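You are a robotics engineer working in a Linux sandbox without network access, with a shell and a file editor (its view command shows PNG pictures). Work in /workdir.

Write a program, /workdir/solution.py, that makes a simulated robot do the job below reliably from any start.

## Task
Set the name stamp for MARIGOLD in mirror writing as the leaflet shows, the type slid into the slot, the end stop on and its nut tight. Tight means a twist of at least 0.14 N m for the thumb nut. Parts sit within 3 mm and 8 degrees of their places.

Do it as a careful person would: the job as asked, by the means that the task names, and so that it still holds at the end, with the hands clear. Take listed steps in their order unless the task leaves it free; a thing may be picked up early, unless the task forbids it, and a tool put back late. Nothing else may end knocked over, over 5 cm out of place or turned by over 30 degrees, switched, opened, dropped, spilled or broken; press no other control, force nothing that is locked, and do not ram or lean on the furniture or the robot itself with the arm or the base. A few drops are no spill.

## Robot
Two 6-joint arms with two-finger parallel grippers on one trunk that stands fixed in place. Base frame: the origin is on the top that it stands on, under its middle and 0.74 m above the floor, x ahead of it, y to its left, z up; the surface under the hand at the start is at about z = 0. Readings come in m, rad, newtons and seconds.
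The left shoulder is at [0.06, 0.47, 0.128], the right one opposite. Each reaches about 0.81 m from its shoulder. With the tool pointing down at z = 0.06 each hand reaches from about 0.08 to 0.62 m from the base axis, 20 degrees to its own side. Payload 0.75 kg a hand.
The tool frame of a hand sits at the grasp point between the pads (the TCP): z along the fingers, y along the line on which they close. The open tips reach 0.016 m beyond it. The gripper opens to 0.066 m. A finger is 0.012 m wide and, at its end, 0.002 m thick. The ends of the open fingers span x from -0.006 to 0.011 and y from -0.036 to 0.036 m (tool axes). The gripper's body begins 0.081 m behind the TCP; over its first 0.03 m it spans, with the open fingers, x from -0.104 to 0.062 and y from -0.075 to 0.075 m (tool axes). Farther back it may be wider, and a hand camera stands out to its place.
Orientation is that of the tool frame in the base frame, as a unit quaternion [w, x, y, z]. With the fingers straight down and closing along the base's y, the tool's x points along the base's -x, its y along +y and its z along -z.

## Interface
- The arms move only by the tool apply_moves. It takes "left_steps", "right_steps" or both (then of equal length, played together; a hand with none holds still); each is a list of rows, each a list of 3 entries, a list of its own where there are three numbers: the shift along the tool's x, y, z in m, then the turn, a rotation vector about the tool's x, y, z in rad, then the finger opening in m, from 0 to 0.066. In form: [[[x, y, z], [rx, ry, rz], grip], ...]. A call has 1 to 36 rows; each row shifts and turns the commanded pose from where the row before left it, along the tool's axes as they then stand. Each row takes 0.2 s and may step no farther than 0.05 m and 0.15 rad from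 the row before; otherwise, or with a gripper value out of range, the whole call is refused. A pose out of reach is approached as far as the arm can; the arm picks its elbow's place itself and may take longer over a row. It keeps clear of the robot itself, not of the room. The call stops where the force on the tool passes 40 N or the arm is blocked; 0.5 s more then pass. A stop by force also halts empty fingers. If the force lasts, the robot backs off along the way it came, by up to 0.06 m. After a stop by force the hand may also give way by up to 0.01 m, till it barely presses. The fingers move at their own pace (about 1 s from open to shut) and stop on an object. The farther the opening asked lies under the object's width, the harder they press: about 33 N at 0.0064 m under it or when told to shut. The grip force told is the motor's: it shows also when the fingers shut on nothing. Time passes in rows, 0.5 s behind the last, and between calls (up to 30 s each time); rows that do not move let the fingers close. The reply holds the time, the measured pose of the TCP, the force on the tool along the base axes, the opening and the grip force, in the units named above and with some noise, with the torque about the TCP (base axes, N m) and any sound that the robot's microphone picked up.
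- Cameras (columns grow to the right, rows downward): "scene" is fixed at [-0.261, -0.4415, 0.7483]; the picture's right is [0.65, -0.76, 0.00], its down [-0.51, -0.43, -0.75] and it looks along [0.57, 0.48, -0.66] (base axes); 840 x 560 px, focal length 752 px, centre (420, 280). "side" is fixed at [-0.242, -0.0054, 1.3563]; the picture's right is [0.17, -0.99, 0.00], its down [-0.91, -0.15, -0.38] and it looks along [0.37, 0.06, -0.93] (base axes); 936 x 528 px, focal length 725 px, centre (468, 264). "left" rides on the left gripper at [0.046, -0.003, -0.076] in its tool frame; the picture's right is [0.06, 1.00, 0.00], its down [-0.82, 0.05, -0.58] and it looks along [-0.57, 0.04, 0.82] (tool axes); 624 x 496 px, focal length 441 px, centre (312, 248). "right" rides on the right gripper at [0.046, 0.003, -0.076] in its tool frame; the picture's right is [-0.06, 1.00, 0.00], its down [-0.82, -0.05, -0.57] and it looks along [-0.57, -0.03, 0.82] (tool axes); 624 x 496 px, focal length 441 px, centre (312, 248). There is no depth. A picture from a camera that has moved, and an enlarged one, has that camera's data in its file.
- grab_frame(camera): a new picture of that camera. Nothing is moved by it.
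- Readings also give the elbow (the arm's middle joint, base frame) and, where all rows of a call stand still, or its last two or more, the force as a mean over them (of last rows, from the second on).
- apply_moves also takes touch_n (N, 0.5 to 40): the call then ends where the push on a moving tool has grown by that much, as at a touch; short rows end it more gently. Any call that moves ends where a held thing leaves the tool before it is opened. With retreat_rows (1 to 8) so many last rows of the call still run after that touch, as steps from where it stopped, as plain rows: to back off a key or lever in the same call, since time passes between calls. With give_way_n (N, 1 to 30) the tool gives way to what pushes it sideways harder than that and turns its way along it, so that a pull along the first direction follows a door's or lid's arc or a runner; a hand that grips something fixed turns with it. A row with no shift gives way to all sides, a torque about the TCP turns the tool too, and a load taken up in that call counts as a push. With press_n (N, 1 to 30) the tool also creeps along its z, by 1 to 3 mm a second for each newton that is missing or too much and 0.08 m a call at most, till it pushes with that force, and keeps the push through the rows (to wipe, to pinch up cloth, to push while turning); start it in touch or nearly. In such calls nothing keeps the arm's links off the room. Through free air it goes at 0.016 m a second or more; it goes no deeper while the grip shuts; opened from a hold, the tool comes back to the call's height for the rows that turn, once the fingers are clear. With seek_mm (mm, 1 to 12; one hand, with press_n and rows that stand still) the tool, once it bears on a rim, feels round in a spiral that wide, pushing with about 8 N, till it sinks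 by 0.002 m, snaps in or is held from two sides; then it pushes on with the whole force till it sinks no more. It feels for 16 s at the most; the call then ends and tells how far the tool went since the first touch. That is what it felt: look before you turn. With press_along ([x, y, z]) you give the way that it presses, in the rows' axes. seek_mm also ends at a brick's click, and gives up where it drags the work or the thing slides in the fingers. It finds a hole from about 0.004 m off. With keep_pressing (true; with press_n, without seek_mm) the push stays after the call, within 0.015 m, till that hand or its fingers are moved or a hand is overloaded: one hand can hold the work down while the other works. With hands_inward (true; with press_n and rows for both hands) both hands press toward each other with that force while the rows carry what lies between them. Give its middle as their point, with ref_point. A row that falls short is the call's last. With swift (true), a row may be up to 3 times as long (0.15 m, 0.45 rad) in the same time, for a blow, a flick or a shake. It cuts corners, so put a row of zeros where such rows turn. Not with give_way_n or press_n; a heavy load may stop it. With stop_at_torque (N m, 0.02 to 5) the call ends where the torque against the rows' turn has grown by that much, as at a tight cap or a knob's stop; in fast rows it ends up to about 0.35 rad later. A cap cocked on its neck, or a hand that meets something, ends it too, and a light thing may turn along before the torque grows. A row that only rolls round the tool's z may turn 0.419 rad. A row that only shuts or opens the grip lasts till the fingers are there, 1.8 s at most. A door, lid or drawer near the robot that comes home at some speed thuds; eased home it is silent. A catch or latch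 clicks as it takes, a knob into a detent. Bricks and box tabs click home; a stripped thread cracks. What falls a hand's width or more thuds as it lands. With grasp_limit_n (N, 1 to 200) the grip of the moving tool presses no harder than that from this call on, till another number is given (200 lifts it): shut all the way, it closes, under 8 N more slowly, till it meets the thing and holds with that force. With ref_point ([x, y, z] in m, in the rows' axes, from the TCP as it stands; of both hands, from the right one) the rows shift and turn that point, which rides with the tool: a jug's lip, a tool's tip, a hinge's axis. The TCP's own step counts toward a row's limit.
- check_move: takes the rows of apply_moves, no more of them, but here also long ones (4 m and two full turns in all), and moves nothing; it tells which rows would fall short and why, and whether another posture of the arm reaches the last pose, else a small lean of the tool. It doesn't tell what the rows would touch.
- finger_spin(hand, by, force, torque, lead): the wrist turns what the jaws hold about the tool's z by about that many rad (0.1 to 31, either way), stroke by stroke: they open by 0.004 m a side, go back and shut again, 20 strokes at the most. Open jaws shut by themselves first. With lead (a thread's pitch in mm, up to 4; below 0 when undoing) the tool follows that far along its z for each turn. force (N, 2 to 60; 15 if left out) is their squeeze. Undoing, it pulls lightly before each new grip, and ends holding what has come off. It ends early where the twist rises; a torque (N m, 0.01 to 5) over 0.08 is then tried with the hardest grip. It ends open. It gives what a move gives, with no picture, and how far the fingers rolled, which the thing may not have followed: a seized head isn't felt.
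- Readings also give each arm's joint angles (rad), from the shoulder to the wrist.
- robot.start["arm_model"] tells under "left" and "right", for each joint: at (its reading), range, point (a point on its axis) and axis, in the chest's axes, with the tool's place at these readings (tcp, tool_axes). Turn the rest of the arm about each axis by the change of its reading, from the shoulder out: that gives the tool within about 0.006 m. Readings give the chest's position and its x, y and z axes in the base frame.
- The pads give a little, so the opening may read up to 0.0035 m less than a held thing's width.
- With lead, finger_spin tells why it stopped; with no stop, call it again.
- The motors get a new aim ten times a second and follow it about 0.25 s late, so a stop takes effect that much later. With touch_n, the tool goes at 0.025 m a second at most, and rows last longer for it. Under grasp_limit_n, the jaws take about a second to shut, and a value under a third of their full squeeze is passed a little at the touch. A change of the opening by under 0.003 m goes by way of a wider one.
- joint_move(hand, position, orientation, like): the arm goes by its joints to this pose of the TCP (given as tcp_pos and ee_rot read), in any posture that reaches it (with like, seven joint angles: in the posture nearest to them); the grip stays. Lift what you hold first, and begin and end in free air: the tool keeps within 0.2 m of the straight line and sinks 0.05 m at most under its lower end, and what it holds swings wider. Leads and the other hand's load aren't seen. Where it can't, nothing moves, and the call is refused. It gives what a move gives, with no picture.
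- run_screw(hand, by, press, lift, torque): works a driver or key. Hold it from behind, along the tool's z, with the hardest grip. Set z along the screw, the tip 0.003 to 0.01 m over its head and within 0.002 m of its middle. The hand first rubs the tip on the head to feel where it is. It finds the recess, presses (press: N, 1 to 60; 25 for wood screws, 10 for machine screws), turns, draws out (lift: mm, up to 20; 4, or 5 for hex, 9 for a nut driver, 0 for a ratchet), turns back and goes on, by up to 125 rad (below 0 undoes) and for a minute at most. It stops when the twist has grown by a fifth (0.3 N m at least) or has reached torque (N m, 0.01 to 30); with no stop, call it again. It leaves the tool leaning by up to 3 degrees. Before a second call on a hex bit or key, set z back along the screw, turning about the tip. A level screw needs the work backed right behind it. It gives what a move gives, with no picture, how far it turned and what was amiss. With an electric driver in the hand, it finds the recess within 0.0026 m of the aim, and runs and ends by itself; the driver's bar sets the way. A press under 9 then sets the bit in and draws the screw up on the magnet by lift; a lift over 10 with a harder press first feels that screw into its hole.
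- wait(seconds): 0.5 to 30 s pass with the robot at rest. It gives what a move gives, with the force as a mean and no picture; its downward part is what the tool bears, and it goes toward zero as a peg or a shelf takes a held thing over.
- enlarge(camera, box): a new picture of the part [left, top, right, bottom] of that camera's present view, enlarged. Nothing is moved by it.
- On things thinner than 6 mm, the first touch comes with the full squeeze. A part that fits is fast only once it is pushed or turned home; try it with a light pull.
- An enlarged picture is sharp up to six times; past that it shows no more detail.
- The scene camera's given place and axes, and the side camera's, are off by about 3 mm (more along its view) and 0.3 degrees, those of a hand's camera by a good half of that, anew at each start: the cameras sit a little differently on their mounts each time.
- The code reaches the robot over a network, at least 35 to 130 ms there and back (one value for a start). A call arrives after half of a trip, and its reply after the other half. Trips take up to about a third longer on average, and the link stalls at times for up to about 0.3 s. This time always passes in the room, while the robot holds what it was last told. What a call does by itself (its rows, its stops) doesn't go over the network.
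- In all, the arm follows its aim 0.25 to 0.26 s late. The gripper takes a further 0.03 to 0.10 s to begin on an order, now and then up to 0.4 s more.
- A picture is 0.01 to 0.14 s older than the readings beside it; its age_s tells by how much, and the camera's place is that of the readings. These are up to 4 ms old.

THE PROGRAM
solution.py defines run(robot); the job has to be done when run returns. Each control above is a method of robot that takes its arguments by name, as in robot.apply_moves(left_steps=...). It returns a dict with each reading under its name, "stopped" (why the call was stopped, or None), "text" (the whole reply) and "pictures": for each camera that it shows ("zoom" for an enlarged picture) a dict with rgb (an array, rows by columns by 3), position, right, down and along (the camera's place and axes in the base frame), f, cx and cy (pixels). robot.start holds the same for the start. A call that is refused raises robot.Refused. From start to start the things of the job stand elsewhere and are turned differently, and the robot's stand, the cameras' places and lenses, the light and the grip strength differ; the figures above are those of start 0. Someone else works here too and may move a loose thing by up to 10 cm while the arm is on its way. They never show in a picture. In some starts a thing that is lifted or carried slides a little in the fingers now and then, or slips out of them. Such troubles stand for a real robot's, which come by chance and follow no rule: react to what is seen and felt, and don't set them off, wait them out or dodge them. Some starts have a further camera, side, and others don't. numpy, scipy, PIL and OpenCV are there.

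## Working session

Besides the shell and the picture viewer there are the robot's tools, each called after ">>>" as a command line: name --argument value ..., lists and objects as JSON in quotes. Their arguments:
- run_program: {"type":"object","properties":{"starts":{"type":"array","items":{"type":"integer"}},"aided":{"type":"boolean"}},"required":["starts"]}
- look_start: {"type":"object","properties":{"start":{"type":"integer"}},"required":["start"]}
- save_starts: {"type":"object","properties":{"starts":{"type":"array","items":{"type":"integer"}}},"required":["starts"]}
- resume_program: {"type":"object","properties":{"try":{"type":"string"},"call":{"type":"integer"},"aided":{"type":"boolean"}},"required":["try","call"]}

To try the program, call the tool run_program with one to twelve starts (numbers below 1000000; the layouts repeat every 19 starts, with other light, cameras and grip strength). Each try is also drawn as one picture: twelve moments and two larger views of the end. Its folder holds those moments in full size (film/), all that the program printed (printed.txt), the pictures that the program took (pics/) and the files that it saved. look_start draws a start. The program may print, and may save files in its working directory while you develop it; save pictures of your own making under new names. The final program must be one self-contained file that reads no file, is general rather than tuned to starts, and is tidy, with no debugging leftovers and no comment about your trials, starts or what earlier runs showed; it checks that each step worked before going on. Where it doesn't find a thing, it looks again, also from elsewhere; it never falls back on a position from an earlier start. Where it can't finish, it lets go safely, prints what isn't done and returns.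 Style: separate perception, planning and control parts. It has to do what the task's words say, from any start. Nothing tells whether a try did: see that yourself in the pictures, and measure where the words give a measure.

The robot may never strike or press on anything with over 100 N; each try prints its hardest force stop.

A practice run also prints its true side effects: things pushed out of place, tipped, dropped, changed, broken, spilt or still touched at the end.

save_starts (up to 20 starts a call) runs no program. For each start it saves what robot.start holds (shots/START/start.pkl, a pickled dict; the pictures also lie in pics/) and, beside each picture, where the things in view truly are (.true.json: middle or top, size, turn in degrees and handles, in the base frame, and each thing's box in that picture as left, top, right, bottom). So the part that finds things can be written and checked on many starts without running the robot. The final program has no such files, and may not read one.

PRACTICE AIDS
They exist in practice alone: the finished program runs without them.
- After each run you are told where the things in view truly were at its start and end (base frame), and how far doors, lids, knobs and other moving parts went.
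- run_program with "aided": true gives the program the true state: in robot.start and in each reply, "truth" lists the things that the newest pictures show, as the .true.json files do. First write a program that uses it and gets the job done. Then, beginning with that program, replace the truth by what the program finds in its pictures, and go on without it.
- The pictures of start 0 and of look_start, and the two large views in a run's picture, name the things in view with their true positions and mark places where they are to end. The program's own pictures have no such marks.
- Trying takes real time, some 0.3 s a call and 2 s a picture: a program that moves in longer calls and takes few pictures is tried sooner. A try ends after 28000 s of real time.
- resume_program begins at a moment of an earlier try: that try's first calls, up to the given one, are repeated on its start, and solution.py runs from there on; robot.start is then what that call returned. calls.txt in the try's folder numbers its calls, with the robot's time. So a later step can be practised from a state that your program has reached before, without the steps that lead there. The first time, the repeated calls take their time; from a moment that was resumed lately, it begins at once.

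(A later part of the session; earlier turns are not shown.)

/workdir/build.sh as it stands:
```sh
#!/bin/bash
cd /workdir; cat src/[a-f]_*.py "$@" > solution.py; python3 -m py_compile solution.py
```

```bash
cd /workdir && cat src/f_job.py; cat src/x0.py; cat dev/off.py
```

```text
# ======================================================================================
# The job
# ======================================================================================

class Unfinished(Exception):
    """A step could not be done."""


class Workshop:
    """Both arms at the table: getting about, looking, and taking and setting down loose things."""

    def __init__(self, robot):
        self.link, self.scene = Link(robot), Scene()
        linkages = {side: Linkage(side) for side in SIDES}
        mounts = {side: inverse(linkages[side].tool(self.link.angles(side))) @ Picture.stated_camera(robot.start["pictures"][side])
                  for side in SIDES}
        self.fixed_cameras = [name for name in robot.start["pictures"] if name not in SIDES]
        self.calibration = Calibration(linkages, mounts, upright(330, 0, -90 * DEG))
        self.scene.holder = Thing(HOLDER, self.calibration.holder)
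        self.planner = Planner(self.scene, self.calibration)
        self.arms = {side: Arm(self.link, side, self.calibration) for side in SIDES}
        self.working, self.last_seen, self.failed_picks = None, None, []

    # ---- getting about

    def rest_posture(self, side):
        linkage = self.calibration.linkages[side]
        return linkage.solve(pose((320, 0.8 * linkage.shoulder[1], 230)) @ pointing(0, 0))

    def travel(self, arm, angles, grip=None):
        """Take an arm to a posture round everything, the other arm having made way."""
        if self.working not in (None, arm):
            self.park(self.working)
        self.working = arm
        opening = max(arm.opening, grip or 0)
        arm.follow(self.planner.route(arm.side, arm.angles, angles, opening, arm.load), 110 if arm.load else 170, grip, free=True)

    def move(self, arm, tool, grip=None):
        self.travel(arm, self.calibration.readings(arm.side, tool), grip)

    def park(self, arm):
        self.travel(arm, self.rest_posture(arm.side))
        self.working = None

    # ---- looking

    def note_holder(self, arm, picture, reach):
        """Find the holder in a hand's picture and improve the calibration with it."""
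        wide = reach > 20
        guesses = [raised(guess, height) for guess in turned(self.calibration.holder, np.arange(-10, 11, 2.5) * DEG if wide else (0,))
                   for height in ((-20, -10, 0, 10, 20) if wide else (0,))]
        fit = locate(picture, HOLDER, guesses, reach, belief([reach] * 3, [reach / 4.4] * 3), self.scene.set, 1.3 if wide else 0.8)
        if fit.score < 0.7 or fit.seen < 0.08:
            return False
        self.calibration.add(arm.side, arm.angles, picture.camera, fit)
        self.scene.move_holder(self.calibration.holder)
        picture.camera = arm.tool @ self.calibration.mount(arm.side)
        return True

    def look_at(self, arm, target, reach, **manner):
        angles = self.planner.view(arm.side, arm.angles, target, reach, **manner)
        if angles is None:
            return None
        self.travel(arm, angles, 66)
        return arm.look()

    def calibrate(self, arm):
        """Learn an arm's errors from views of the holder, first from afar and then from close by."""
        outward = -90 * DEG if arm.side == "left" else 90 * DEG
        views = ((0, 240, 0, 0), (60, 190, 100, 0), (-70, 150, 180, 15), (75, 140, 180, 10), (0, 280, 90, 25),
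                 (-70, 150, 0, -15), (75, 140, 0, -10), (0, 200, -70, 0))
        good = 0
        for along, reach, yaw, tilt in views:
            target = transform(self.calibration.holder, (along, 0, SLOT_FLOOR))
            picture = self.look_at(arm, target, reach if good else 240, yaw=outward - np.sign(outward) * yaw * DEG, tilt=tilt * DEG)
            if picture and self.note_holder(arm, picture, 50 if good < 1 else 25 if good < 3 else 12):
                good += 1
                if good > 3:
                    self.scene.note_floor(picture)
                    self.scene.note_things(picture)
        if good < 4:
            raise Unfinished("the holder was not found")

    def inspect(self, arm, x, y, reach=290, **manner):
        picture = self.look_at(arm, np.array([x, y, 10]), reach, tilt=20 * DEG, row=-0.2, **manner)
        if picture:
            self.note_holder(arm, picture, 6)
            self.scene.note_floor(picture)
            self.scene.note_things(picture)
        return picture

    def survey_spots(self, arm):
        sign = 1 if arm.side == "left" else -1
        return [(x, sign * y) for x, y in ((430, 90), (380, 270), (230, 260), (100, 230), (110, 70), (240, 80))]

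    def prepare(self):
        for arm in self.arms.values():
            arm.swing(self.rest_posture(arm.side))
        pictures = [Picture(self.link.frame(name)) for name in self.fixed_cameras]
        for picture in pictures:
            self.scene.note_floor(picture)
        self.calibration.start_from(find_holder(pictures)[0])
        self.scene.move_holder(self.calibration.holder)
        for arm in self.arms.values():
            self.calibrate(arm)
            for spot in self.survey_spots(arm):
                self.inspect(arm, *spot)

    def find(self, shape):
        """The loose things of a shape; where none is known, it is looked for near its last place and then all over."""
        looks = [(arm, spot, {}) for arm in self.arms.values() for spot in self.survey_spots(arm)]
        if self.last_seen:
            arm, place = self.last_seen
            looks = [(arm, place[:2, 3], dict(reach=260, yaw=yaw * DEG)) for yaw in (0, 120, 240)] + looks
        for arm, spot, manner in looks:
            if any(thing.shape is shape for thing in self.scene.loose):
                break
            self.inspect(arm, *spot, **manner)
        things = [thing for thing in self.scene.loose if thing.shape is shape]
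        if not things:
            raise Unfinished(f"the {shape.name} was not found")
        return things

    def holder_in(self, picture, others=()):
        """The holder's pose as a close picture shows it; this takes up what the calibration misses there."""
        expected = self.scene.holder.pose
        fit = locate(picture, HOLDER, [expected], 3, belief([1.5] * 3, [0.4] * 3), self.scene.set + list(others), 0.5)
        return fit.pose if fit.score > 0.7 and distance(fit.pose[:3, 3], expected[:3, 3]) < 4.5 else expected

    def note_load(self, arm, picture, others=()):
        """Measure how the held thing sits in the hand: as it was gripped or sunk a little, unless it is clearly elsewhere."""
        load, tool = arm.load, arm.tool
        gripped = tool @ load.anchor
        sinking = belief((0.1, 2, 2), (1.5, 0.25, 1.5), about_z(heading(tool @ about_z(np.pi / 2)) - np.pi / 2))
        starts = [tool @ load.seat] + [raised(tool @ pose((0, side, 0)) @ load.anchor, -depth) for side in (-1, 1) for depth in (0, 3, 6)]
        fit = best_fit(refine(picture, load.shape, start, gripped, sinking, others) for start in starts)
        guesses = [tool @ pose(FINGERTIP, (0, pitch * DEG, 0)) @ pose(-FINGERTIP) @ load.seat for pitch in range(-32, 33, 4)]
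        loose = locate(picture, load.shape, guesses, 7, belief((4, 2, 3), (1.5, 3, 1.5), tool), others, 0.4, keep=4)
        if fit.score < 0.75 and best_fit([fit._replace(score=fit.score + 0.1), loose]) is loose:
            fit, load = loose, load._replace(anchor=inverse(tool) @ loose.pose)
        if fit.score < 0.55:
            raise Mishap(f"the {load.shape.name} is not seen in the hand")
        arm.load = load._replace(seat=inverse(tool) @ fit.pose)
        return Thing(load.shape, fit.pose, 1)

    # ---- taking and setting down

    def take(self, pick):
        """Grip a loose thing and lift it; false where it isn't there any more or the grip fails."""
        arm, thing = self.arms[pick.side], pick.thing
        self.last_seen = arm, thing.pose
        self.move(arm, backed(thing.pose @ pick.grasp.hold), pick.opening)
        prior = belief((8, 8, 1), (0.3, 0.3, 5)) if thing.standing else belief((4, 4, 2), (3, 3, 4))
        fit = locate(arm.look(), thing.shape, [thing.pose], 9, prior, self.scene.fixed)
        if fit.score < 0.72:
            self.scene.loose.remove(thing)
            return False
        thing.pose = fit.pose
        if not self.grip(arm, thing, pick.grasp):
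            self.failed_picks.append(pick)
            return False
        self.scene.loose.remove(thing)
        self.note_load(arm, arm.look())
        arm.rise(LIFT)
        return True

    def grip(self, arm, thing, grasp, others=()):
        """From above a thing, go down round it and shut the fingers; where that fails, come up again."""
        shape, place, opening = thing.shape, thing.pose, arm.grip
        prior = belief((3, 3, 1), (0.5, 0.5, 3)) if thing.standing else belief((3, 3, 2), (3, 3, 3))
        arm.glide(backed(place @ grasp.hold, 17), free=True)
        for near in (False, True):
            fit = locate(arm.look(), shape, [place], 4, prior, others, 0.5)
            if fit.score < 0.65:
                break
            place = fit.pose
            if not near:
                room = max(1, (opening - grasp.width) / 2 - 2.5)
                arm.settle(backed(place @ grasp.hold, 17) @ pose(FINGERTIP), pose(FINGERTIP), (4, room, 4), (4, 4, 4))
                arm.glide(place @ grasp.hold, 25)
                continue
            tolerance = ((0.7, 1.5, 1.5), (1.5, 1.2, 30)) if shape is NUT else ((1.5, 2, 2), (2.5, 2.5, 3))
            arm.settle(place @ grasp.hold @ pose(FINGERTIP), pose(FINGERTIP), *tolerance, 6)
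            if arm.shut_on(shape, place, grasp):
                return True
        arm.withdraw()
        return False

    def put_down(self, arm, place):
        """Set what the hand holds on the mat, as near to a pose as it sits in the hand."""
        shape = arm.load.shape
        self.move(arm, raised(place, LIFT) @ inverse(arm.load.seat))
        self.note_load(arm, arm.look())
        arm.glide(raised(place, 5) @ inverse(arm.load.seat), free=True)
        arm.glide(raised(place, -1.5) @ inverse(arm.load.seat), 15)
        self.last_seen = arm, place
        arm.let_go()
        arm.withdraw()
        self.scene.loose.append(Thing(shape, place))

    def fetch(self, shape, tilts, goals, setting):
        """Take a thing so that it can be set at one of the goals; where it lies badly, it is first moved or stood up."""
        for _ in range(12):
            things = self.find(shape)
            standing = [thing for thing in things if thing.standing]
            pick = self.planner.best_pick(standing, tilts, goals, setting, self.failed_picks)
            ferry = None if pick and pick.cost < 3.5 else self.planner.best_pick(
                standing or things, range(-45, 46, 5) if standing else range(-175, 181, 5),
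                self.planner.ferry_goals(shape, things, not standing), self.planner.lowering, self.failed_picks)
            if ferry and (not pick or ferry.cost + 3 < pick.cost):
                if self.take(ferry):
                    self.put_down(self.arms[ferry.side], ferry.goal)
            elif not pick:
                self.last_seen = self.arms["left" if things[0].pose[1, 3] > 0 else "right"], things[0].pose
                self.scene.loose.remove(things[0])
            elif self.take(pick):
                return self.arms[pick.side], pick.goal
        raise Unfinished(f"the {shape.name} could not be taken")

    def recover(self):
        """After a mishap: get the hand up and empty."""
        arm = self.working
        if arm is None:
            return
        if arm.load and not arm.holding:
            self.last_seen, arm.load = (arm, arm.tool @ arm.load.seat), None
        if not arm.load and arm.grip == 0:
            arm.let_go()
        arm.rise(25)
        if arm.load:
            grasp = Grasp(inverse(arm.load.seat), arm.load.width, False, 0)
            goals = self.planner.ferry_goals(arm.load.shape, fallen=True)
            self.put_down(arm, min(goals, key=lambda goal: goal[1] + self.planner.lowering(arm.side, grasp, goal[0]))[0])


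class Stamp(Workshop):
    """The steps of the leaflet."""

    # The twist asked for is 0.14 N m; the reading also holds the wrist's own friction.
    TWIST, LEAST_TWIST = 0.24, 0.19

    def persist(self, step, *arguments):
        """Repeat a step, clearing up after each mishap, till it tells that it is done."""
        troubled = False
        for _ in range(14):
            try:
                if troubled:
                    self.recover()
                troubled = False
                if step(*arguments):
                    self.failed_picks = []
                    return
            except Mishap:
                troubled = True
        raise Unfinished("it failed again and again")

    def sight(self, arm, others=()):
        """From one picture: how the held thing sits in the hand, and the holder's pose."""
        picture = arm.look()
        held = self.note_load(arm, picture, others)
        return self.holder_in(picture, [held])

    def lower_into(self, arm, place, hover, point, shifts, degrees):
        """Lower the held thing to its place in the holder's frame, a point of it lined up from the hover height on."""
        self.move(arm, self.scene.holder.pose @ raised(place, hover + 20) @ inverse(arm.load.seat))
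        for _ in range(4):
            holder = self.sight(arm)
            arm.glide(holder @ raised(place, hover + 1) @ inverse(arm.load.seat), 30, free=True)
            for _ in range(3):
                holder = self.sight(arm)
                if not arm.settle(holder @ raised(place, hover) @ pose(point), arm.load.seat @ pose(point), shifts, degrees, 5):
                    break
            arm.glide(holder @ raised(place, -2) @ inverse(arm.load.seat), 12)
            holder = self.sight(arm, [Thing(HOLDER, holder)])
            error = difference(inverse(holder) @ arm.tool @ arm.load.seat, place)
            if error[2] < 2.8 and distance(error[3:5], 0) < 4 * DEG:
                return holder
            arm.rise(hover + 12)
        raise Mishap(f"the {arm.load.shape.name} doesn't go down into the holder")

    def note_last(self, arm, nearest):
        """Measure where along the slot the newest thing in the holder stands; if it doesn't stand there, it is lost."""
        picture, thing = arm.look(), self.scene.set[-1]
        holder = self.holder_in(picture)
        place = inverse(self.scene.holder.pose) @ thing.pose
        facing = about_z(np.pi * round(heading(place) / np.pi))
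        starts = [holder @ in_slot(along) @ facing for along in np.arange(max(nearest, place[0, 3] - 8), max(nearest, place[0, 3]) + 9, 1.5)]
        others = [Thing(HOLDER, holder)] + self.scene.set[:-1]
        fit = best_fit(refine(picture, thing.shape, start, start, belief((2, 1, 1), (1, 1, 2), holder), others) for start in starts)
        place = inverse(holder) @ fit.pose
        if fit.score < 0.68 or place[2, 3] > SLOT_FLOOR + 3:
            self.last_seen = arm, self.scene.set.pop().pose
            raise Mishap(f"the {thing.shape.name} is not seen standing in the holder")
        thing.pose = self.scene.holder.pose @ place
        return holder, place

    def leave_in_holder(self, arm):
        self.scene.set.append(Thing(arm.load.shape, arm.tool @ arm.load.seat))
        arm.let_go()

    # ---- the type

    def slide(self, arm, holder, home):
        """Slide the held piece, which stands flat in the slot, toward its home; let go and note where it then is."""
        self.scene.set.pop()
        now = inverse(holder) @ arm.tool @ arm.load.seat
        hold = about_z(np.pi * round(heading(now) / np.pi)) @ inverse(arm.load.seat)
        end = self.planner.slide_end(arm.side, hold, now[0, 3], home - OVERSHOOT)
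        inside = max(now[0, 3] - 40, end)
        with suppress(Mishap):
            for along, speed in ((inside, 20), (min(inside, end + 20), 45)):
                arm.glide(holder @ in_slot(along, -1) @ hold, speed)
            arm.glide(holder @ in_slot(end, -1) @ hold, 15, touch_n=24)
        self.leave_in_holder(arm)
        arm.withdraw()
        self.note_last(arm, home - 1)

    def enter(self, shape, home):
        """Stand a piece in the open end of the slot, grip it anew so that it stays flat, and slide it in."""
        goals = [(about_z(turn), 0) for turn in np.arange(0, 6, shape.symmetry)]
        arm, goal = self.fetch(shape, range(-35, 36, 5), goals, partial(self.planner.entering, shape=shape, home=home))
        self.lower_into(arm, in_slot(ENTRY) @ goal, 8.5, (0, 0, 0), (3, 0.8, 2.5), (1.5, 2, 1.5))
        grasp = Grasp(inverse(arm.load.seat), arm.load.width, False, 0)
        self.leave_in_holder(arm)
        holder, place = self.note_last(arm, LIPS_START)
        if arm.shut_on(shape, holder @ upright(*place[:2, 3], heading(place), SLOT_FLOOR), grasp):
            self.slide(arm, holder, home)
        else:
            arm.withdraw()

    def set_type(self, index):
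        """Work toward having one piece of the row at home; true once it is."""
        shape = ROW[index]
        home = SLOT_END + sum(piece.width for piece in ROW[:index]) + shape.width / 2
        if len(self.scene.set) == index:
            self.enter(shape, home)
        thing = self.scene.set[index]
        place = inverse(self.scene.holder.pose) @ thing.pose
        if place[0, 3] < home + 1.6:
            return True
        sliding = partial(self.planner.sliding, shape=shape, start=place[0, 3], home=home)
        pick = self.planner.best_pick([thing], range(-35, 36, 5), [(about_z(heading(place)), 0)], sliding, self.failed_picks)
        if pick is None:
            raise Unfinished(f"the {shape.name} can't be reached in the slot")
        self.failed_picks.append(pick)
        arm = self.arms[pick.side]
        self.move(arm, backed(thing.pose @ pick.grasp.hold), pick.grasp.width + 16)
        holder, _ = self.note_last(arm, home - 1)
        if self.grip(arm, thing, pick.grasp, self.scene.fixed[:-1]):
            self.slide(arm, holder, home)
        return False

    # ---- the end stop and its nut

    def put_stop(self):
        place = in_slot(STUD - STOP_HOLE)

        def setting(side, grasp, goal):
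            hole_in_view = grasp.hold[0, 0] < 0
            cost = self.planner.lowering(side, grasp, self.scene.holder.pose @ goal, self.scene.fixed)
            return cost if hole_in_view and not grasp.crosswise else np.inf

        arm, _ = self.fetch(STOP, range(-20, 21, 5), [(place, 0)], setting)
        self.lower_into(arm, place, STUD_TOP - SLOT_FLOOR + 3, (STOP_HOLE, 0, 0), (0.6, 0.6, 2.2), (1.5, 1.5, 0.8))
        self.leave_in_holder(arm)
        arm.withdraw()
        self.note_last(arm, place[0, 3] - 2)
        return True

    def start_nut(self):
        """Set the nut on the stud and give it its first turn, pressing lightly."""
        strokes = {side: self.planner.stroke(side) for side in SIDES}
        arm, _ = self.fetch(NUT, [0], [(np.eye(4), 0)], lambda side, *_: 5.7 - strokes[side][1] if strokes[side][1] > 2 else np.inf)
        posture, turn = strokes[arm.side]
        yaw = heading(inverse(self.scene.holder.pose) @ arm.linkage.tool(posture) @ arm.load.seat)
        place = upright(STUD, 0, yaw, STUD_TOP)
        holder = self.lower_into(arm, place, 4, (0, 0, 0), (0.5, 0.5, 2.2), (1.5, 1.5, 8))
        arm.glide(holder @ raised(place, -3.5) @ inverse(arm.load.seat), 12)
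        arm.roll(turn - abs(arm.aim[5] - posture[5]), 0.3)
        self.scene.set.append(Thing(NUT, self.scene.holder.pose @ place))
        arm.load = None

    def regrip_nut(self, arm, posture):
        """Open the fingers, roll the wrist back and shut them on the nut again; returns how high the nut stands."""
        nut = self.scene.set[-1]
        arm.set_grip(2 * NUT_RADIUS + 12)
        arm.roll((posture[5] - arm.aim[5]) * arm.linkage.signs[5])
        for _ in range(3):
            picture = arm.look()
            holder = self.holder_in(picture)
            height = nut.pose[2, 3]
            guesses = [holder @ pose((STUD, 0, height - step)) for step in (0, 1.5)]
            fit = locate(picture, NUT, guesses, 3, belief((0.7, 0.7, 2), (0.5, 0.5, 1)), [Thing(HOLDER, holder)], 0.4)
            if fit.score < 0.65:
                self.last_seen = arm, self.scene.set.pop().pose
                raise Mishap("the nut is not seen on the stud")
            nut.pose = self.scene.holder.pose @ inverse(holder) @ fit.pose
            tips = pose((0, 0, FINGERTIP[2]))
            goal = pose(fit.pose[:3, 3] + (0, 0, 5.5)) @ pointing(heading(arm.tool) + np.pi, 0)
            if distance(goal[:3, 3], (arm.tool @ tips)[:3, 3]) > 9:
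                arm.glide(backed(goal, FINGERTIP[2]), 25)
                continue
            arm.settle(goal, tips, (1, 1.2, 2.6), (1.5, 1.5, 30), 6)
            break
        arm.set_grip(0)
        if abs(arm.opening - 2 * NUT_RADIUS + 1) > 2.5:
            raise Mishap("the fingers miss the nut")
        return nut.pose[2, 3]

    def twist_home(self, arm):
        """Turn on in small steps; true where the nut bears the twist asked for."""
        twists = []
        while len(twists) < 16 and (len(twists) < 2 or np.mean(twists[-2:]) < self.TWIST):
            arm.roll(0.04)
            twists.append(arm.twist)
        return np.mean(twists[-2:]) >= self.TWIST or np.mean(twists[-4:]) >= self.LEAST_TWIST

    def tighten_nut(self):
        """Run the nut down, stroke by stroke, and twist it tight."""
        if self.scene.set[-1].shape is not NUT:
            self.start_nut()
        arm = self.working
        posture, turn = self.planner.stroke(arm.side)
        seated = False
        for rolled in np.arange(turn, 100, turn):
            height = self.regrip_nut(arm, posture)
            if rolled > 38 and height > STUD_TOP - 2.5:
                seat = inverse(arm.tool) @ self.scene.set.pop().pose
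                arm.load = Load(NUT, 2 * NUT_RADIUS, seat, seat)
                raise Mishap("the nut doesn't take the thread")
            if seated and self.twist_home(arm):
                arm.set_grip(arm.opening + RELEASE)
                arm.withdraw()
                if height > SLOT_FLOOR + STOP_PLATE + 3.5:
                    raise Unfinished("the nut jams above the end stop")
                return True
            try:
                seated = False
                arm.roll(turn - abs(arm.aim[5] - posture[5]), 0.3, stop_at_torque=0.12)
            except Mishap:
                seated = True
        raise Unfinished("the nut doesn't get tight")

    def leave(self):
        """Put down whatever is still held and take both hands away."""
        for _ in range(3):
            with suppress(Mishap):
                if self.working and (self.working.load or self.working.grip == 0):
                    self.recover()
                if self.working:
                    self.park(self.working)
                return


def run(robot):
    stamp = Stamp(robot)
    steps = [("finding the parts", stamp.prepare)]
    steps += [(f"setting the {shape.name}", partial(stamp.persist, stamp.set_type, index)) for index, shape in enumerate(ROW)]
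    steps += [("putting on the end stop", partial(stamp.persist, stamp.put_stop)),
              ("tightening the nut", partial(stamp.persist, stamp.tighten_nut))]
    for index, (_, step) in enumerate(steps):
        try:
            step()
        except (Unfinished, Mishap) as trouble:
            print(f"Stopped, as {trouble}. Not done: {', '.join(name for name, _ in steps[index:])}.")
            break
    else:
        print("The stamp is set for MARIGOLD, the end stop is on and its nut is tight.")
    stamp.leave()
DBG['verbose'] = True
import sys,pickle,re,glob,time; sys.path.insert(0,'/workdir')
import solution as so
from solution import *
SHAPES={x.name:x for x in list(TYPE.values())+[BLANK,STOP,NUT]}
def load(f):
    d=pickle.load(open(f,'rb'))
    p=Picture(dict(rgb=cv2.imdecode(d['png'],1),f=d['f'],cx=d['centre'][0]+.5,cy=d['centre'][1]+.5),d['camera'])
    for c in finger_corners(d['opening']): p.paint(p.open,transform(d['tool'],c),0,7)
    p.d=d; return p
def draw(p,fits,scale=1,colour=(255,0,255),others=()):
    im=cv2.resize(p.rgb[...,::-1],None,fx=scale,fy=scale,interpolation=cv2.INTER_CUBIC)
    for f in fits:
        _,px,_=visible_edges(p,f.shape,f.pose,others)
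        for u in px[p.shows(px)]: cv2.circle(im,tuple(int(x) for x in ((u+.5)*scale)),0 if scale<2 else 1,colour,-1)
    return im
def job_from(run,name,start=0):
    class R: pass
    r=R(); r.start=pickle.load(open(f'/workdir/shots/{start%19}/start.pkl','rb'))
    job=Stamp(r); restore(job,f'{run}/{name}.pkl'); return job
```

```bash
cd /workdir && nproc && free -g && df -h . && du -sh runs && ./build.sh src/z_debug.py src/x0.py
```

```text
2
               total        used        free      shared  buff/cache   available
Mem:               3           0           3           0           0           3
Swap:              0           0           0
Filesystem      Size  Used Avail Use% Mounted on
/dev/vda        252G  3.4G   78G   5% /
1.8G	runs
```

>>> run_program --starts '[0,2,3,4,5,7,8,9,11,12]'

```text
start 0: the program ran to its end; ended at 898 s after 527 calls; force stops 0; side effects: none; picture: runs/016_start0/film.png
truly, at the start (base frame, m): blank spacer middle [0.176, -0.006, 0.011], turned -104.0 degrees; letter d type middle [0.152, -0.106, 0.013], turned -126.0 degrees; letter l type middle [0.251, 0.119, 0.013], turned -24.0 degrees; letter o type middle [0.259, -0.099, 0.013], turned 166.0 degrees; letter g type middle [0.136, 0.27, 0.013], turned -177.0 degrees; letter i type middle [0.231, -0.293, 0.013], turned 77.0 degrees; letter r type middle [0.49, 0.054, 0.013], turned -137.0 degrees; letter a type middle [0.225, 0.007, 0.013], turned -72.0 degrees; letter m type middle [0.262, 0.169, 0.013], turned 163.0 degrees; blank spacer middle [0.232, -0.196, 0.011], turned -49.0 degrees; end stop middle [0.106, 0.061, 0.01], turned 135.0 degrees; thumb nut middle [0.184, 0.145, 0.007], turned 27.0 degrees; letter n type middle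 [0.39, -0.24, 0.013], turned -94.0 degrees; type holder middle [0.335, 0.02, 0.021], turned -90.0 degrees; letter e type middle [0.39, 0.28, 0.013], turned -87.0 degrees; knurled nut middle [0.43, -0.45, 0.005], turned -90.0 degrees
truly, at the end (base frame, m): blank spacer middle [0.335, 0.124, 0.031], turned -90.0 degrees; letter d type middle [0.335, 0.109, 0.033], turned -90.0 degrees; letter l type middle [0.335, 0.094, 0.033], turned -90.0 degrees; letter o type middle [0.335, 0.077, 0.033], turned 90.0 degrees; letter g type middle [0.335, 0.059, 0.033], turned -90.0 degrees; letter i type middle [0.335, 0.045, 0.033], turned 90.0 degrees; letter r type middle [0.335, 0.031, 0.033], turned -90.0 degrees; letter a type middle [0.335, 0.014, 0.033], turned -90.0 degrees; letter m type middle [0.335, -0.005, 0.033], turned -90.0 degrees; blank spacer middle [0.335, -0.022, 0.031], turned 90.0 degrees; end stop middle [0.334, -0.063, 0.029], turned -91.0 degrees; thumb nut middle [0.335, -0.083, 0.032], turned -137.0 degrees; buckle middle [0.225, -0.448, 0.016], turned -90.0 degrees; letter e type middle [0.39, 0.28, 0.013], turned -87.0 degrees; leaflet middle [0.526, 0.329, 0.133], turned -91.0 degrees; knurled nut middle [0.43, -0.45, 0.005], turned -90.0 degrees
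The stamp is set for MARIGOLD, the end stop is on and its nut is tight.

start 2: the program ran to its end; ended at 737 s after 464 calls; force stops 0; side effects: none; picture: runs/016_start2/film.png
truly, at the start (base frame, m): blank spacer middle [0.245, 0.164, 0.011], turned -144.0 degrees; letter d type middle [0.179, -0.06, 0.013], turned -69.0 degrees; letter l type middle [0.366, 0.258, 0.013], turned 115.0 degrees; letter o type middle [0.278, -0.206, 0.013], turned 57.0 degrees; letter g type middle [0.222, 0.095, 0.013], turned 98.0 degrees; letter i type middle [0.32, -0.141, 0.013], turned -3.0 degrees; letter r type middle [0.294, 0.328, 0.013], turned -101.0 degrees; letter a type middle [0.166, -0.218, 0.013], turned 105.0 degrees; letter m type middle [0.125, 0.24, 0.013], turned -2.0 degrees; blank spacer middle [0.23, -0.096, 0.011], turned -87.0 degrees; end stop middle [0.198, 0.213, 0.01], turned -81.0 degrees; thumb nut middle [0.228, 0.027, 0.007], turned 102.0 degrees; letter e type middle [0.39, 0.33, 0.013], turned -87.0 degrees; letter n type middle [0.39, -0.19, 0.013], turned -94.0 degrees; type holder middle [0.335, 0.07, 0.021], turned -90.0 degrees; leaflet middle [0.553, 0.393, 0.133], turned -83.0 degrees
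truly, at the end (base frame, m): blank spacer middle [0.335, 0.174, 0.031], turned 90.0 degrees; letter d type middle [0.335, 0.159, 0.033], turned -90.0 degrees; letter l type middle [0.334, 0.144, 0.033], turned -90.0 degrees; letter o type middle [0.335, 0.127, 0.033], turned 90.0 degrees; letter g type middle [0.334, 0.109, 0.033], turned -90.0 degrees; letter i type middle [0.335, 0.095, 0.033], turned 90.0 degrees; letter r type middle [0.334, 0.081, 0.033], turned -90.0 degrees; letter a type middle [0.335, 0.064, 0.033], turned -90.0 degrees; letter m type middle [0.335, 0.045, 0.033], turned -90.0 degrees; blank spacer middle [0.335, 0.028, 0.031], turned -90.0 degrees; end stop middle [0.335, -0.013, 0.03], turned -90.0 degrees; thumb nut middle [0.335, -0.033, 0.032], turned -172.0 degrees; letter e type middle [0.39, 0.33, 0.013], turned -87.0 degrees; buckle middle [0.225, -0.398, 0.016], turned -90.0 degrees; lead ring middle [0.225, -0.462, 0.016], turned -90.0 degrees; knurled nut middle [0.43, -0.4, 0.005], turned -90.0 degrees
The stamp is set for MARIGOLD, the end stop is on and its nut is tight.

start 3: the program ran to its end; ended at 887 s after 541 calls; force stops 1, the hardest at 48 N; side effects: none; picture: runs/016_start3/film.png
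truly, at the start (base frame, m): blank spacer middle [0.134, 0.039, 0.011], turned 20.0 degrees; letter d type middle [0.144, -0.228, 0.013], turned 176.0 degrees; letter l type middle [0.232, 0.146, 0.013], turned 150.0 degrees; letter o type middle [0.256, -0.166, 0.013], turned 14.0 degrees; letter g type middle [0.223, -0.048, 0.013], turned -173.0 degrees; letter i type middle [0.081, -0.101, 0.013], turned -11.0 degrees; letter r type middle [0.246, 0.03, 0.013], turned -26.0 degrees; letter a type middle [0.193, -0.114, 0.013], turned 117.0 degrees; letter m type middle [0.131, 0.124, 0.013], turned -131.0 degrees; blank spacer middle [0.393, 0.094, 0.011], turned 49.0 degrees; end stop middle [0.144, 0.306, 0.01], turned -155.0 degrees; thumb nut middle [0.292, 0.258, 0.007], turned -77.0 degrees; type holder middle [0.335, 0.02, 0.021], turned -90.0 degrees; pattern card middle [0.511, -0.137, 0.076], turned -99.0 degrees; letter n type middle [0.39, -0.24, 0.013], turned -94.0 degrees; letter e type middle [0.39, 0.28, 0.013], turned -87.0 degrees
truly, at the end (base frame, m): blank spacer middle [0.335, 0.124, 0.031], turned 90.0 degrees; letter d type middle [0.335, 0.109, 0.033], turned -90.0 degrees; letter l type middle [0.335, 0.094, 0.033], turned -90.0 degrees; letter o type middle [0.335, 0.077, 0.033], turned -90.0 degrees; letter g type middle [0.335, 0.059, 0.033], turned -90.0 degrees; letter i type middle [0.335, 0.045, 0.033], turned 90.0 degrees; letter r type middle [0.335, 0.031, 0.033], turned -90.0 degrees; letter a type middle [0.335, 0.014, 0.033], turned -90.0 degrees; letter m type middle [0.335, -0.005, 0.033], turned -90.0 degrees; blank spacer middle [0.335, -0.022, 0.031], turned -90.0 degrees; end stop middle [0.335, -0.062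, 0.03], turned -90.0 degrees; thumb nut middle [0.335, -0.083, 0.037], turned 46.0 degrees; letter e type middle [0.39, 0.28, 0.013], turned -87.0 degrees; buckle middle [0.225, -0.448, 0.016], turned -90.0 degrees; leaflet middle [0.537, 0.359, 0.133], turned -94.0 degrees; knurled nut middle [0.43, -0.45, 0.005], turned -90.0 degrees
Stopped, as the thumb nut was not found. Not done: tightening the nut.

start 4: the program ran to its end; ended at 602 s after 343 calls; force stops 2, the hardest at 51 N; side effects: none; picture: runs/016_start4/film.png
truly, at the start (base frame, m): blank spacer middle [0.237, 0.208, 0.011], turned -170.0 degrees; letter d type middle [0.192, -0.076, 0.013], turned 137.0 degrees; letter l type middle [0.039, 0.287, 0.013], turned 142.0 degrees; letter o type middle [0.418, 0.003, 0.013], turned 46.0 degrees; letter g type middle [0.208, 0.101, 0.013], turned -163.0 degrees; letter i type middle [0.088, 0.114, 0.013], turned -86.0 degrees; letter r type middle [0.294, 0.313, 0.013], turned 121.0 degrees; letter a type middle [0.268, -0.132, 0.013], turned -93.0 degrees; letter m type middle [0.195, 0.175, 0.013], turned 96.0 degrees; blank spacer middle [0.259, 0.103, 0.011], turned 132.0 degrees; end stop middle [0.061, -0.157, 0.01], turned -166.0 degrees; thumb nut middle [0.444, -0.084, 0.007], turned -8.0 degrees; knurled nut middle [0.43, -0.47, 0.005], turned -90.0 degrees; knurled nut middle [0.43, -0.4, 0.005], turned -90.0 degrees; pattern card middle [0.554, -0.5, 0.076], turned -90.0 degrees; collar strap middle [0.345, -0.652, 0.022], turned -90.0 degrees
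truly, at the end (base frame, m): blank spacer middle [0.237, 0.208, 0.011], turned -170.0 degrees; letter d type middle [0.334, 0.16, 0.033], turned -90.0 degrees; letter l type middle [0.334, 0.145, 0.033], turned -90.0 degrees; letter o type middle [0.334, 0.128, 0.033], turned 90.0 degrees; letter g type middle [0.334, 0.11, 0.033], turned -90.0 degrees; letter i type middle [0.334, 0.095, 0.033], turned 90.0 degrees; letter r type middle [0.334, 0.082, 0.033], turned -90.0 degrees; letter a type middle [0.308, -0.121, 0.011], turned -98.0 degrees; letter m type middle [0.195, 0.175, 0.013], turned 96.0 degrees; blank spacer middle [0.334, 0.174, 0.031], turned -90.0 degrees; end stop middle [0.061, -0.157, 0.01], turned -166.0 degrees; thumb nut middle [0.444, -0.084, 0.007], turned -8.0 degrees; letter e type middle [0.39, 0.33, 0.013], turned -87.0 degrees; buckle middle [0.225, -0.398, 0.016], turned -90.0 degrees; lead ring middle [0.225, -0.462, 0.016], turned -90.0 degrees; knurled nut middle [0.43, -0.4, 0.005], turned -90.0 degrees
Stopped, as the letter A was not found. Not done: setting the letter A, setting the letter M, setting the blank, putting on the end stop, tightening the nut.

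start 5: the program ran to its end; ended at 374 s after 212 calls; force stops 0; side effects: none; picture: runs/016_start5/film.png
truly, at the start (base frame, m): blank spacer middle [0.213, 0.167, 0.011], turned -74.0 degrees; letter d type middle [0.231, -0.105, 0.013], turned 171.0 degrees; letter l type middle [0.394, 0.187, 0.013], turned 156.0 degrees; letter o type middle [0.219, 0.122, 0.013], turned 138.0 degrees; letter g type middle [0.27, 0.389, 0.013], turned 34.0 degrees; letter i type middle [0.415, 0.113, 0.013], turned 141.0 degrees; letter r type middle [0.059, 0.25, 0.013], turned -135.0 degrees; letter a type middle [0.157, 0.096, 0.013], turned 143.0 degrees; letter m type middle [0.202, 0.054, 0.013], turned -171.0 degrees; blank spacer middle [0.346, -0.149, 0.011], turned -174.0 degrees; end stop middle [0.141, -0.192, 0.01], turned 0.0 degrees; thumb nut middle [0.216, 0.334, 0.007], turned -42.0 degrees; knurled nut middle [0.43, -0.42, 0.005], turned -90.0 degrees; pattern card middle [0.554, -0.45, 0.076], turned -90.0 degrees; collar strap middle [0.345, -0.602, 0.022], turned -90.0 degrees; knurled nut middle [0.43, -0.35, 0.005], turned -90.0 degrees
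truly, at the end (base frame, m): blank spacer middle [0.334, 0.224, 0.031], turned 90.0 degrees; letter d type middle [0.335, 0.21, 0.033], turned -90.0 degrees; letter l type middle [0.334, 0.194, 0.033], turned -90.0 degrees; letter o type middle [0.334, 0.178, 0.033], turned -90.0 degrees; letter g type middle [0.27, 0.389, 0.013], turned 34.0 degrees; letter i type middle [0.415, 0.113, 0.013], turned 141.0 degrees; letter r type middle [0.059, 0.25, 0.013], turned -135.0 degrees; letter a type middle [0.157, 0.096, 0.013], turned 143.0 degrees; letter m type middle [0.202, 0.054, 0.013], turned -171.0 degrees; blank spacer middle [0.346, -0.149, 0.011], turned -174.0 degrees; end stop middle [0.141, -0.192, 0.01], turned 0.0 degrees; thumb nut middle [0.216, 0.334, 0.007], turned -42.0 degrees; letter e type middle [0.39, 0.38, 0.013], turned -87.0 degrees; buckle middle [0.225, -0.348, 0.016], turned -90.0 degrees; lead ring middle [0.225, -0.412, 0.016], turned -90.0 degrees; knurled nut middle [0.43, -0.35, 0.005], turned -90.0 degrees
Stopped, as the letter G was not found. Not done: setting the letter G, setting the letter I, setting the letter R, setting the letter A, setting the letter M, setting the blank, putting on the end stop, tightening the nut.

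start 7: the program ran to its end; ended at 1039 s after 610 calls; force stops 5, the hardest at 55 N; side effects: none; picture: runs/016_start7/film.png
truly, at the start (base frame, m): blank spacer middle [0.201, 0.205, 0.011], turned -160.0 degrees; letter d type middle [0.381, -0.024, 0.013], turned -140.0 degrees; letter l type middle [0.141, 0.087, 0.013], turned -77.0 degrees; letter o type middle [0.203, -0.075, 0.013], turned 150.0 degrees; letter g type middle [0.376, 0.055, 0.013], turned -154.0 degrees; letter i type middle [0.084, 0.113, 0.013], turned -69.0 degrees; letter r type middle [0.196, 0.039, 0.013], turned 16.0 degrees; letter a type middle [0.239, -0.251, 0.013], turned -58.0 degrees; letter m type middle [0.143, 0.022, 0.013], turned -104.0 degrees; blank spacer middle [0.381, -0.142, 0.011], turned 156.0 degrees; end stop middle [0.151, -0.187, 0.01], turned 16.0 degrees; thumb nut middle [0.369, -0.1, 0.007], turned -68.0 degrees; letter n type middle [0.34, -0.24, 0.013], turned -94.0 degrees; pattern card middle [0.484, -0.13, 0.076], turned -90.0 degrees; type holder middle [0.285, 0.02, 0.021], turned -90.0 degrees; letter e type middle [0.34, 0.28, 0.013], turned -87.0 degrees
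truly, at the end (base frame, m): blank spacer middle [0.285, 0.124, 0.031], turned 90.0 degrees; letter d type middle [0.286, 0.11, 0.033], turned -90.0 degrees; letter l type middle [0.285, 0.094, 0.033], turned -90.0 degrees; letter o type middle [0.285, 0.077, 0.033], turned -90.0 degrees; letter g type middle [0.285, 0.059, 0.033], turned -90.0 degrees; letter i type middle [0.285, 0.045, 0.033], turned -90.0 degrees; letter r type middle [0.285, 0.032, 0.033], turned -90.0 degrees; letter a type middle [0.285, 0.015, 0.033], turned -90.0 degrees; letter m type middle [0.285, -0.005, 0.033], turned -90.0 degrees; blank spacer middle [0.285, -0.022, 0.031], turned 90.0 degrees; end stop middle [0.285, -0.063, 0.03], turned -90.0 degrees; thumb nut middle [0.285, -0.083, 0.036], turned 164.0 degrees; buckle middle [0.175, -0.448, 0.016], turned -90.0 degrees; letter e type middle [0.34, 0.28, 0.013], turned -87.0 degrees; knurled nut middle [0.38, -0.45, 0.005], turned -90.0 degrees; leaflet middle [0.498, 0.304, 0.133], turned -92.0 degrees
Stopped, as it failed again and again. Not done: tightening the nut.

start 8: the program ran to its end; ended at 995 s after 596 calls; force stops 2, the hardest at 40 N; side effects: none; picture: runs/016_start8/film.png
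truly, at the start (base frame, m): blank spacer middle [0.291, 0.194, 0.011], turned -150.0 degrees; letter d type middle [0.419, 0.031, 0.013], turned -144.0 degrees; letter l type middle [0.233, 0.095, 0.013], turned 77.0 degrees; letter o type middle [0.237, 0.044, 0.013], turned -166.0 degrees; letter g type middle [0.285, 0.328, 0.013], turned 88.0 degrees; letter i type middle [0.419, -0.088, 0.013], turned -17.0 degrees; letter r type middle [0.106, 0.045, 0.013], turned 147.0 degrees; letter a type middle [0.168, 0.044, 0.013], turned 178.0 degrees; letter m type middle [0.217, 0.326, 0.013], turned 101.0 degrees; blank spacer middle [0.238, -0.153, 0.011], turned 173.0 degrees; end stop middle [0.202, -0.026, 0.01], turned 82.0 degrees; thumb nut middle [0.247, 0.187, 0.007], turned -63.0 degrees; type holder middle [0.335, 0.02, 0.021], turned -90.0 degrees; letter e type middle [0.39, 0.28, 0.013], turned -87.0 degrees; pattern card middle [0.519, -0.149, 0.076], turned -91.0 degrees; letter n type middle [0.39, -0.24, 0.013], turned -94.0 degrees
truly, at the end (base frame, m): blank spacer middle [0.335, 0.124, 0.031], turned 90.0 degrees; letter d type middle [0.335, 0.109, 0.033], turned -90.0 degrees; letter l type middle [0.335, 0.094, 0.033], turned -90.0 degrees; letter o type middle [0.335, 0.077, 0.033], turned 90.0 degrees; letter g type middle [0.335, 0.059, 0.033], turned -90.0 degrees; letter i type middle [0.335, 0.045, 0.033], turned 90.0 degrees; letter r type middle [0.335, 0.031, 0.033], turned -90.0 degrees; letter a type middle [0.335, 0.014, 0.033], turned -90.0 degrees; letter m type middle [0.335, -0.006, 0.033], turned -90.0 degrees; blank spacer middle [0.335, -0.022, 0.031], turned 90.0 degrees; end stop middle [0.335, -0.063, 0.03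], turned -90.0 degrees; thumb nut middle [0.335, -0.083, 0.032], turned 138.0 degrees; buckle middle [0.225, -0.448, 0.016], turned -90.0 degrees; letter e type middle [0.39, 0.28, 0.013], turned -87.0 degrees; knurled nut middle [0.43, -0.45, 0.005], turned -90.0 degrees; lead ring middle [0.225, -0.512, 0.016], turned -90.0 degrees
The stamp is set for MARIGOLD, the end stop is on and its nut is tight.

start 9: the program ran to its end; ended at 791 s after 483 calls; force stops 2, the hardest at 50 N; side effects: none; picture: runs/016_start9/film.png
truly, at the start (base frame, m): blank spacer middle [0.273, 0.021, 0.011], turned 95.0 degrees; letter d type middle [0.213, -0.026, 0.013], turned 82.0 degrees; letter l type middle [0.162, -0.055, 0.013], turned 179.0 degrees; letter o type middle [0.111, -0.03, 0.013], turned 8.0 degrees; letter g type middle [0.171, 0.274, 0.013], turned 111.0 degrees; letter i type middle [0.447, -0.317, 0.013], turned -154.0 degrees; letter r type middle [0.36, 0.381, 0.013], turned -47.0 degrees; letter a type middle [0.334, -0.214, 0.013], turned -161.0 degrees; letter m type middle [0.328, 0.238, 0.013], turned -65.0 degrees; blank spacer middle [0.228, 0.176, 0.011], turned -173.0 degrees; end stop middle [0.404, 0.216, 0.01], turned 57.0 degrees; thumb nut middle [0.44, -0.083, 0.007], turned 107.0 degrees; knurled nut middle [0.43, -0.45, 0.005], turned -90.0 degrees; knurled nut middle [0.43, -0.52, 0.005], turned -90.0 degrees; pattern card middle [0.554, -0.55, 0.076], turned -90.0 degrees; buckle middle [0.225, -0.448, 0.016], turned -90.0 degrees
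truly, at the end (base frame, m): blank spacer middle [0.335, 0.124, 0.031], turned 90.0 degrees; letter d type middle [0.335, 0.11, 0.033], turned -90.0 degrees; letter l type middle [0.335, 0.094, 0.033], turned -90.0 degrees; letter o type middle [0.335, 0.078, 0.033], turned -90.0 degrees; letter g type middle [0.335, 0.06, 0.033], turned -90.0 degrees; letter i type middle [0.335, 0.046, 0.033], turned 90.0 degrees; letter r type middle [0.335, 0.032, 0.033], turned -90.0 degrees; letter a type middle [0.336, 0.015, 0.033], turned -90.0 degrees; letter m type middle [0.336, -0.005, 0.033], turned -90.0 degrees; blank spacer middle [0.194, 0.032, 0.006], turned -88.0 degrees; end stop middle [0.404, 0.216, 0.01], turned 57.0 degrees; thumb nut middle [0.44, -0.083, 0.007], turned 107.0 degrees; letter e type middle [0.39, 0.28, 0.013], turned -87.0 degrees; buckle middle [0.225, -0.448, 0.016], turned -90.0 degrees; knurled nut middle [0.43, -0.45, 0.005], turned -90.0 degrees; letter n type middle [0.39, -0.24, 0.013], turned -94.0 degrees
Stopped, as the blank was not found. Not done: setting the blank, putting on the end stop, tightening the nut.

start 11: the program ran to its end; ended at 718 s after 436 calls; force stops 0; side effects: none; picture: runs/016_start11/film.png
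truly, at the start (base frame, m): blank spacer middle [0.157, 0.174, 0.011], turned 128.0 degrees; letter d type middle [0.154, 0.014, 0.013], turned 92.0 degrees; letter l type middle [0.081, 0.167, 0.013], turned 106.0 degrees; letter o type middle [0.091, -0.036, 0.013], turned -54.0 degrees; letter g type middle [0.154, 0.057, 0.013], turned 73.0 degrees; letter i type middle [0.352, -0.111, 0.013], turned -132.0 degrees; letter r type middle [0.227, 0.318, 0.013], turned -61.0 degrees; letter a type middle [0.21, -0.202, 0.013], turned 93.0 degrees; letter m type middle [0.208, 0.263, 0.013], turned -168.0 degrees; blank spacer middle [0.165, -0.078, 0.011], turned 113.0 degrees; end stop middle [0.369, 0.032, 0.01], turned -69.0 degrees; thumb nut middle [0.213, 0.092, 0.007], turned -160.0 degrees; type holder middle [0.285, 0.07, 0.021], turned -90.0 degrees; pattern card middle [0.497, -0.073, 0.076], turned -97.0 degrees; letter n type middle [0.34, -0.19, 0.013], turned -94.0 degrees; letter e type middle [0.34, 0.33, 0.013], turned -87.0 degrees
truly, at the end (base frame, m): blank spacer middle [0.285, 0.174, 0.031], turned -90.0 degrees; letter d type middle [0.285, 0.159, 0.033], turned -90.0 degrees; letter l type middle [0.285, 0.144, 0.033], turned -90.0 degrees; letter o type middle [0.285, 0.127, 0.033], turned -90.0 degrees; letter g type middle [0.285, 0.109, 0.033], turned -90.0 degrees; letter i type middle [0.285, 0.095, 0.033], turned 90.0 degrees; letter r type middle [0.285, 0.081, 0.033], turned -90.0 degrees; letter a type middle [0.285, 0.064, 0.033], turned -90.0 degrees; letter m type middle [0.285, 0.045, 0.033], turned -90.0 degrees; blank spacer middle [0.285, 0.027, 0.031], turned -90.0 degrees; end stop middle [0.285, -0.013,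 0.03], turned -90.0 degrees; thumb nut middle [0.285, -0.033, 0.037], turned 68.0 degrees; letter e type middle [0.34, 0.33, 0.013], turned -87.0 degrees; leaflet middle [0.497, 0.41, 0.133], turned -88.0 degrees; knurled nut middle [0.38, -0.4, 0.005], turned -90.0 degrees; knurled nut middle [0.38, -0.47, 0.005], turned -90.0 degrees
Stopped, as the thumb nut was not found. Not done: tightening the nut.

start 12: the program ran to its end; ended at 954 s after 547 calls; force stops 2, the hardest at 46 N; side effects: none; picture: runs/016_start12/film.png
truly, at the start (base frame, m): blank spacer middle [0.294, 0.233, 0.011], turned 86.0 degrees; letter d type middle [0.253, -0.067, 0.013], turned 127.0 degrees; letter l type middle [0.14, 0.199, 0.013], turned -35.0 degrees; letter o type middle [0.252, 0.084, 0.013], turned 58.0 degrees; letter g type middle [0.216, 0.181, 0.013], turned -130.0 degrees; letter i type middle [0.274, -0.119, 0.013], turned 84.0 degrees; letter r type middle [0.416, -0.07, 0.013], turned -164.0 degrees; letter a type middle [0.303, -0.184, 0.013], turned -18.0 degrees; letter m type middle [0.238, 0.013, 0.013], turned -125.0 degrees; blank spacer middle [0.119, -0.14, 0.011], turned -116.0 degrees; end stop middle [0.353, 0.144, 0.01], turned 169.0 degrees; thumb nut middle [0.228, -0.143, 0.007], turned -19.0 degrees; type holder middle [0.335, -0.03, 0.021], turned -90.0 degrees; pattern card middle [0.516, -0.173, 0.076], turned -91.0 degrees; letter e type middle [0.39, 0.23, 0.013], turned -87.0 degrees; letter n type middle [0.39, -0.29, 0.013], turned -94.0 degrees
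truly, at the end (base frame, m): blank spacer middle [0.336, -0.071, 0.031], turned -90.0 degrees; letter d type middle [0.336, 0.06, 0.033], turned -90.0 degrees; letter l type middle [0.335, 0.044, 0.033], turned -90.0 degrees; letter o type middle [0.336, 0.028, 0.033], turned 90.0 degrees; letter g type middle [0.336, 0.009, 0.033], turned -90.0 degrees; letter i type middle [0.336, -0.005, 0.033], turned -90.0 degrees; letter r type middle [0.336, -0.018, 0.033], turned -90.0 degrees; letter a type middle [0.336, -0.035, 0.033], turned -90.0 degrees; letter m type middle [0.336, -0.055, 0.033], turned -90.0 degrees; blank spacer middle [0.336, 0.074, 0.031], turned 90.0 degrees; end stop middle [0.335, -0.113, 0.03], turned -90.0 degrees; thumb nut middle [0.335, -0.133, 0.032], turned -178.0 degrees; letter n type middle [0.39, -0.29, 0.013], turned -94.0 degrees; buckle middle [0.225, -0.498, 0.016], turned -90.0 degrees; letter e type middle [0.39, 0.23, 0.013], turned -87.0 degrees; knurled nut middle [0.43, -0.5, 0.005], turned -90.0 degrees
The stamp is set for MARIGOLD, the end stop is on and its nut is tight.
```

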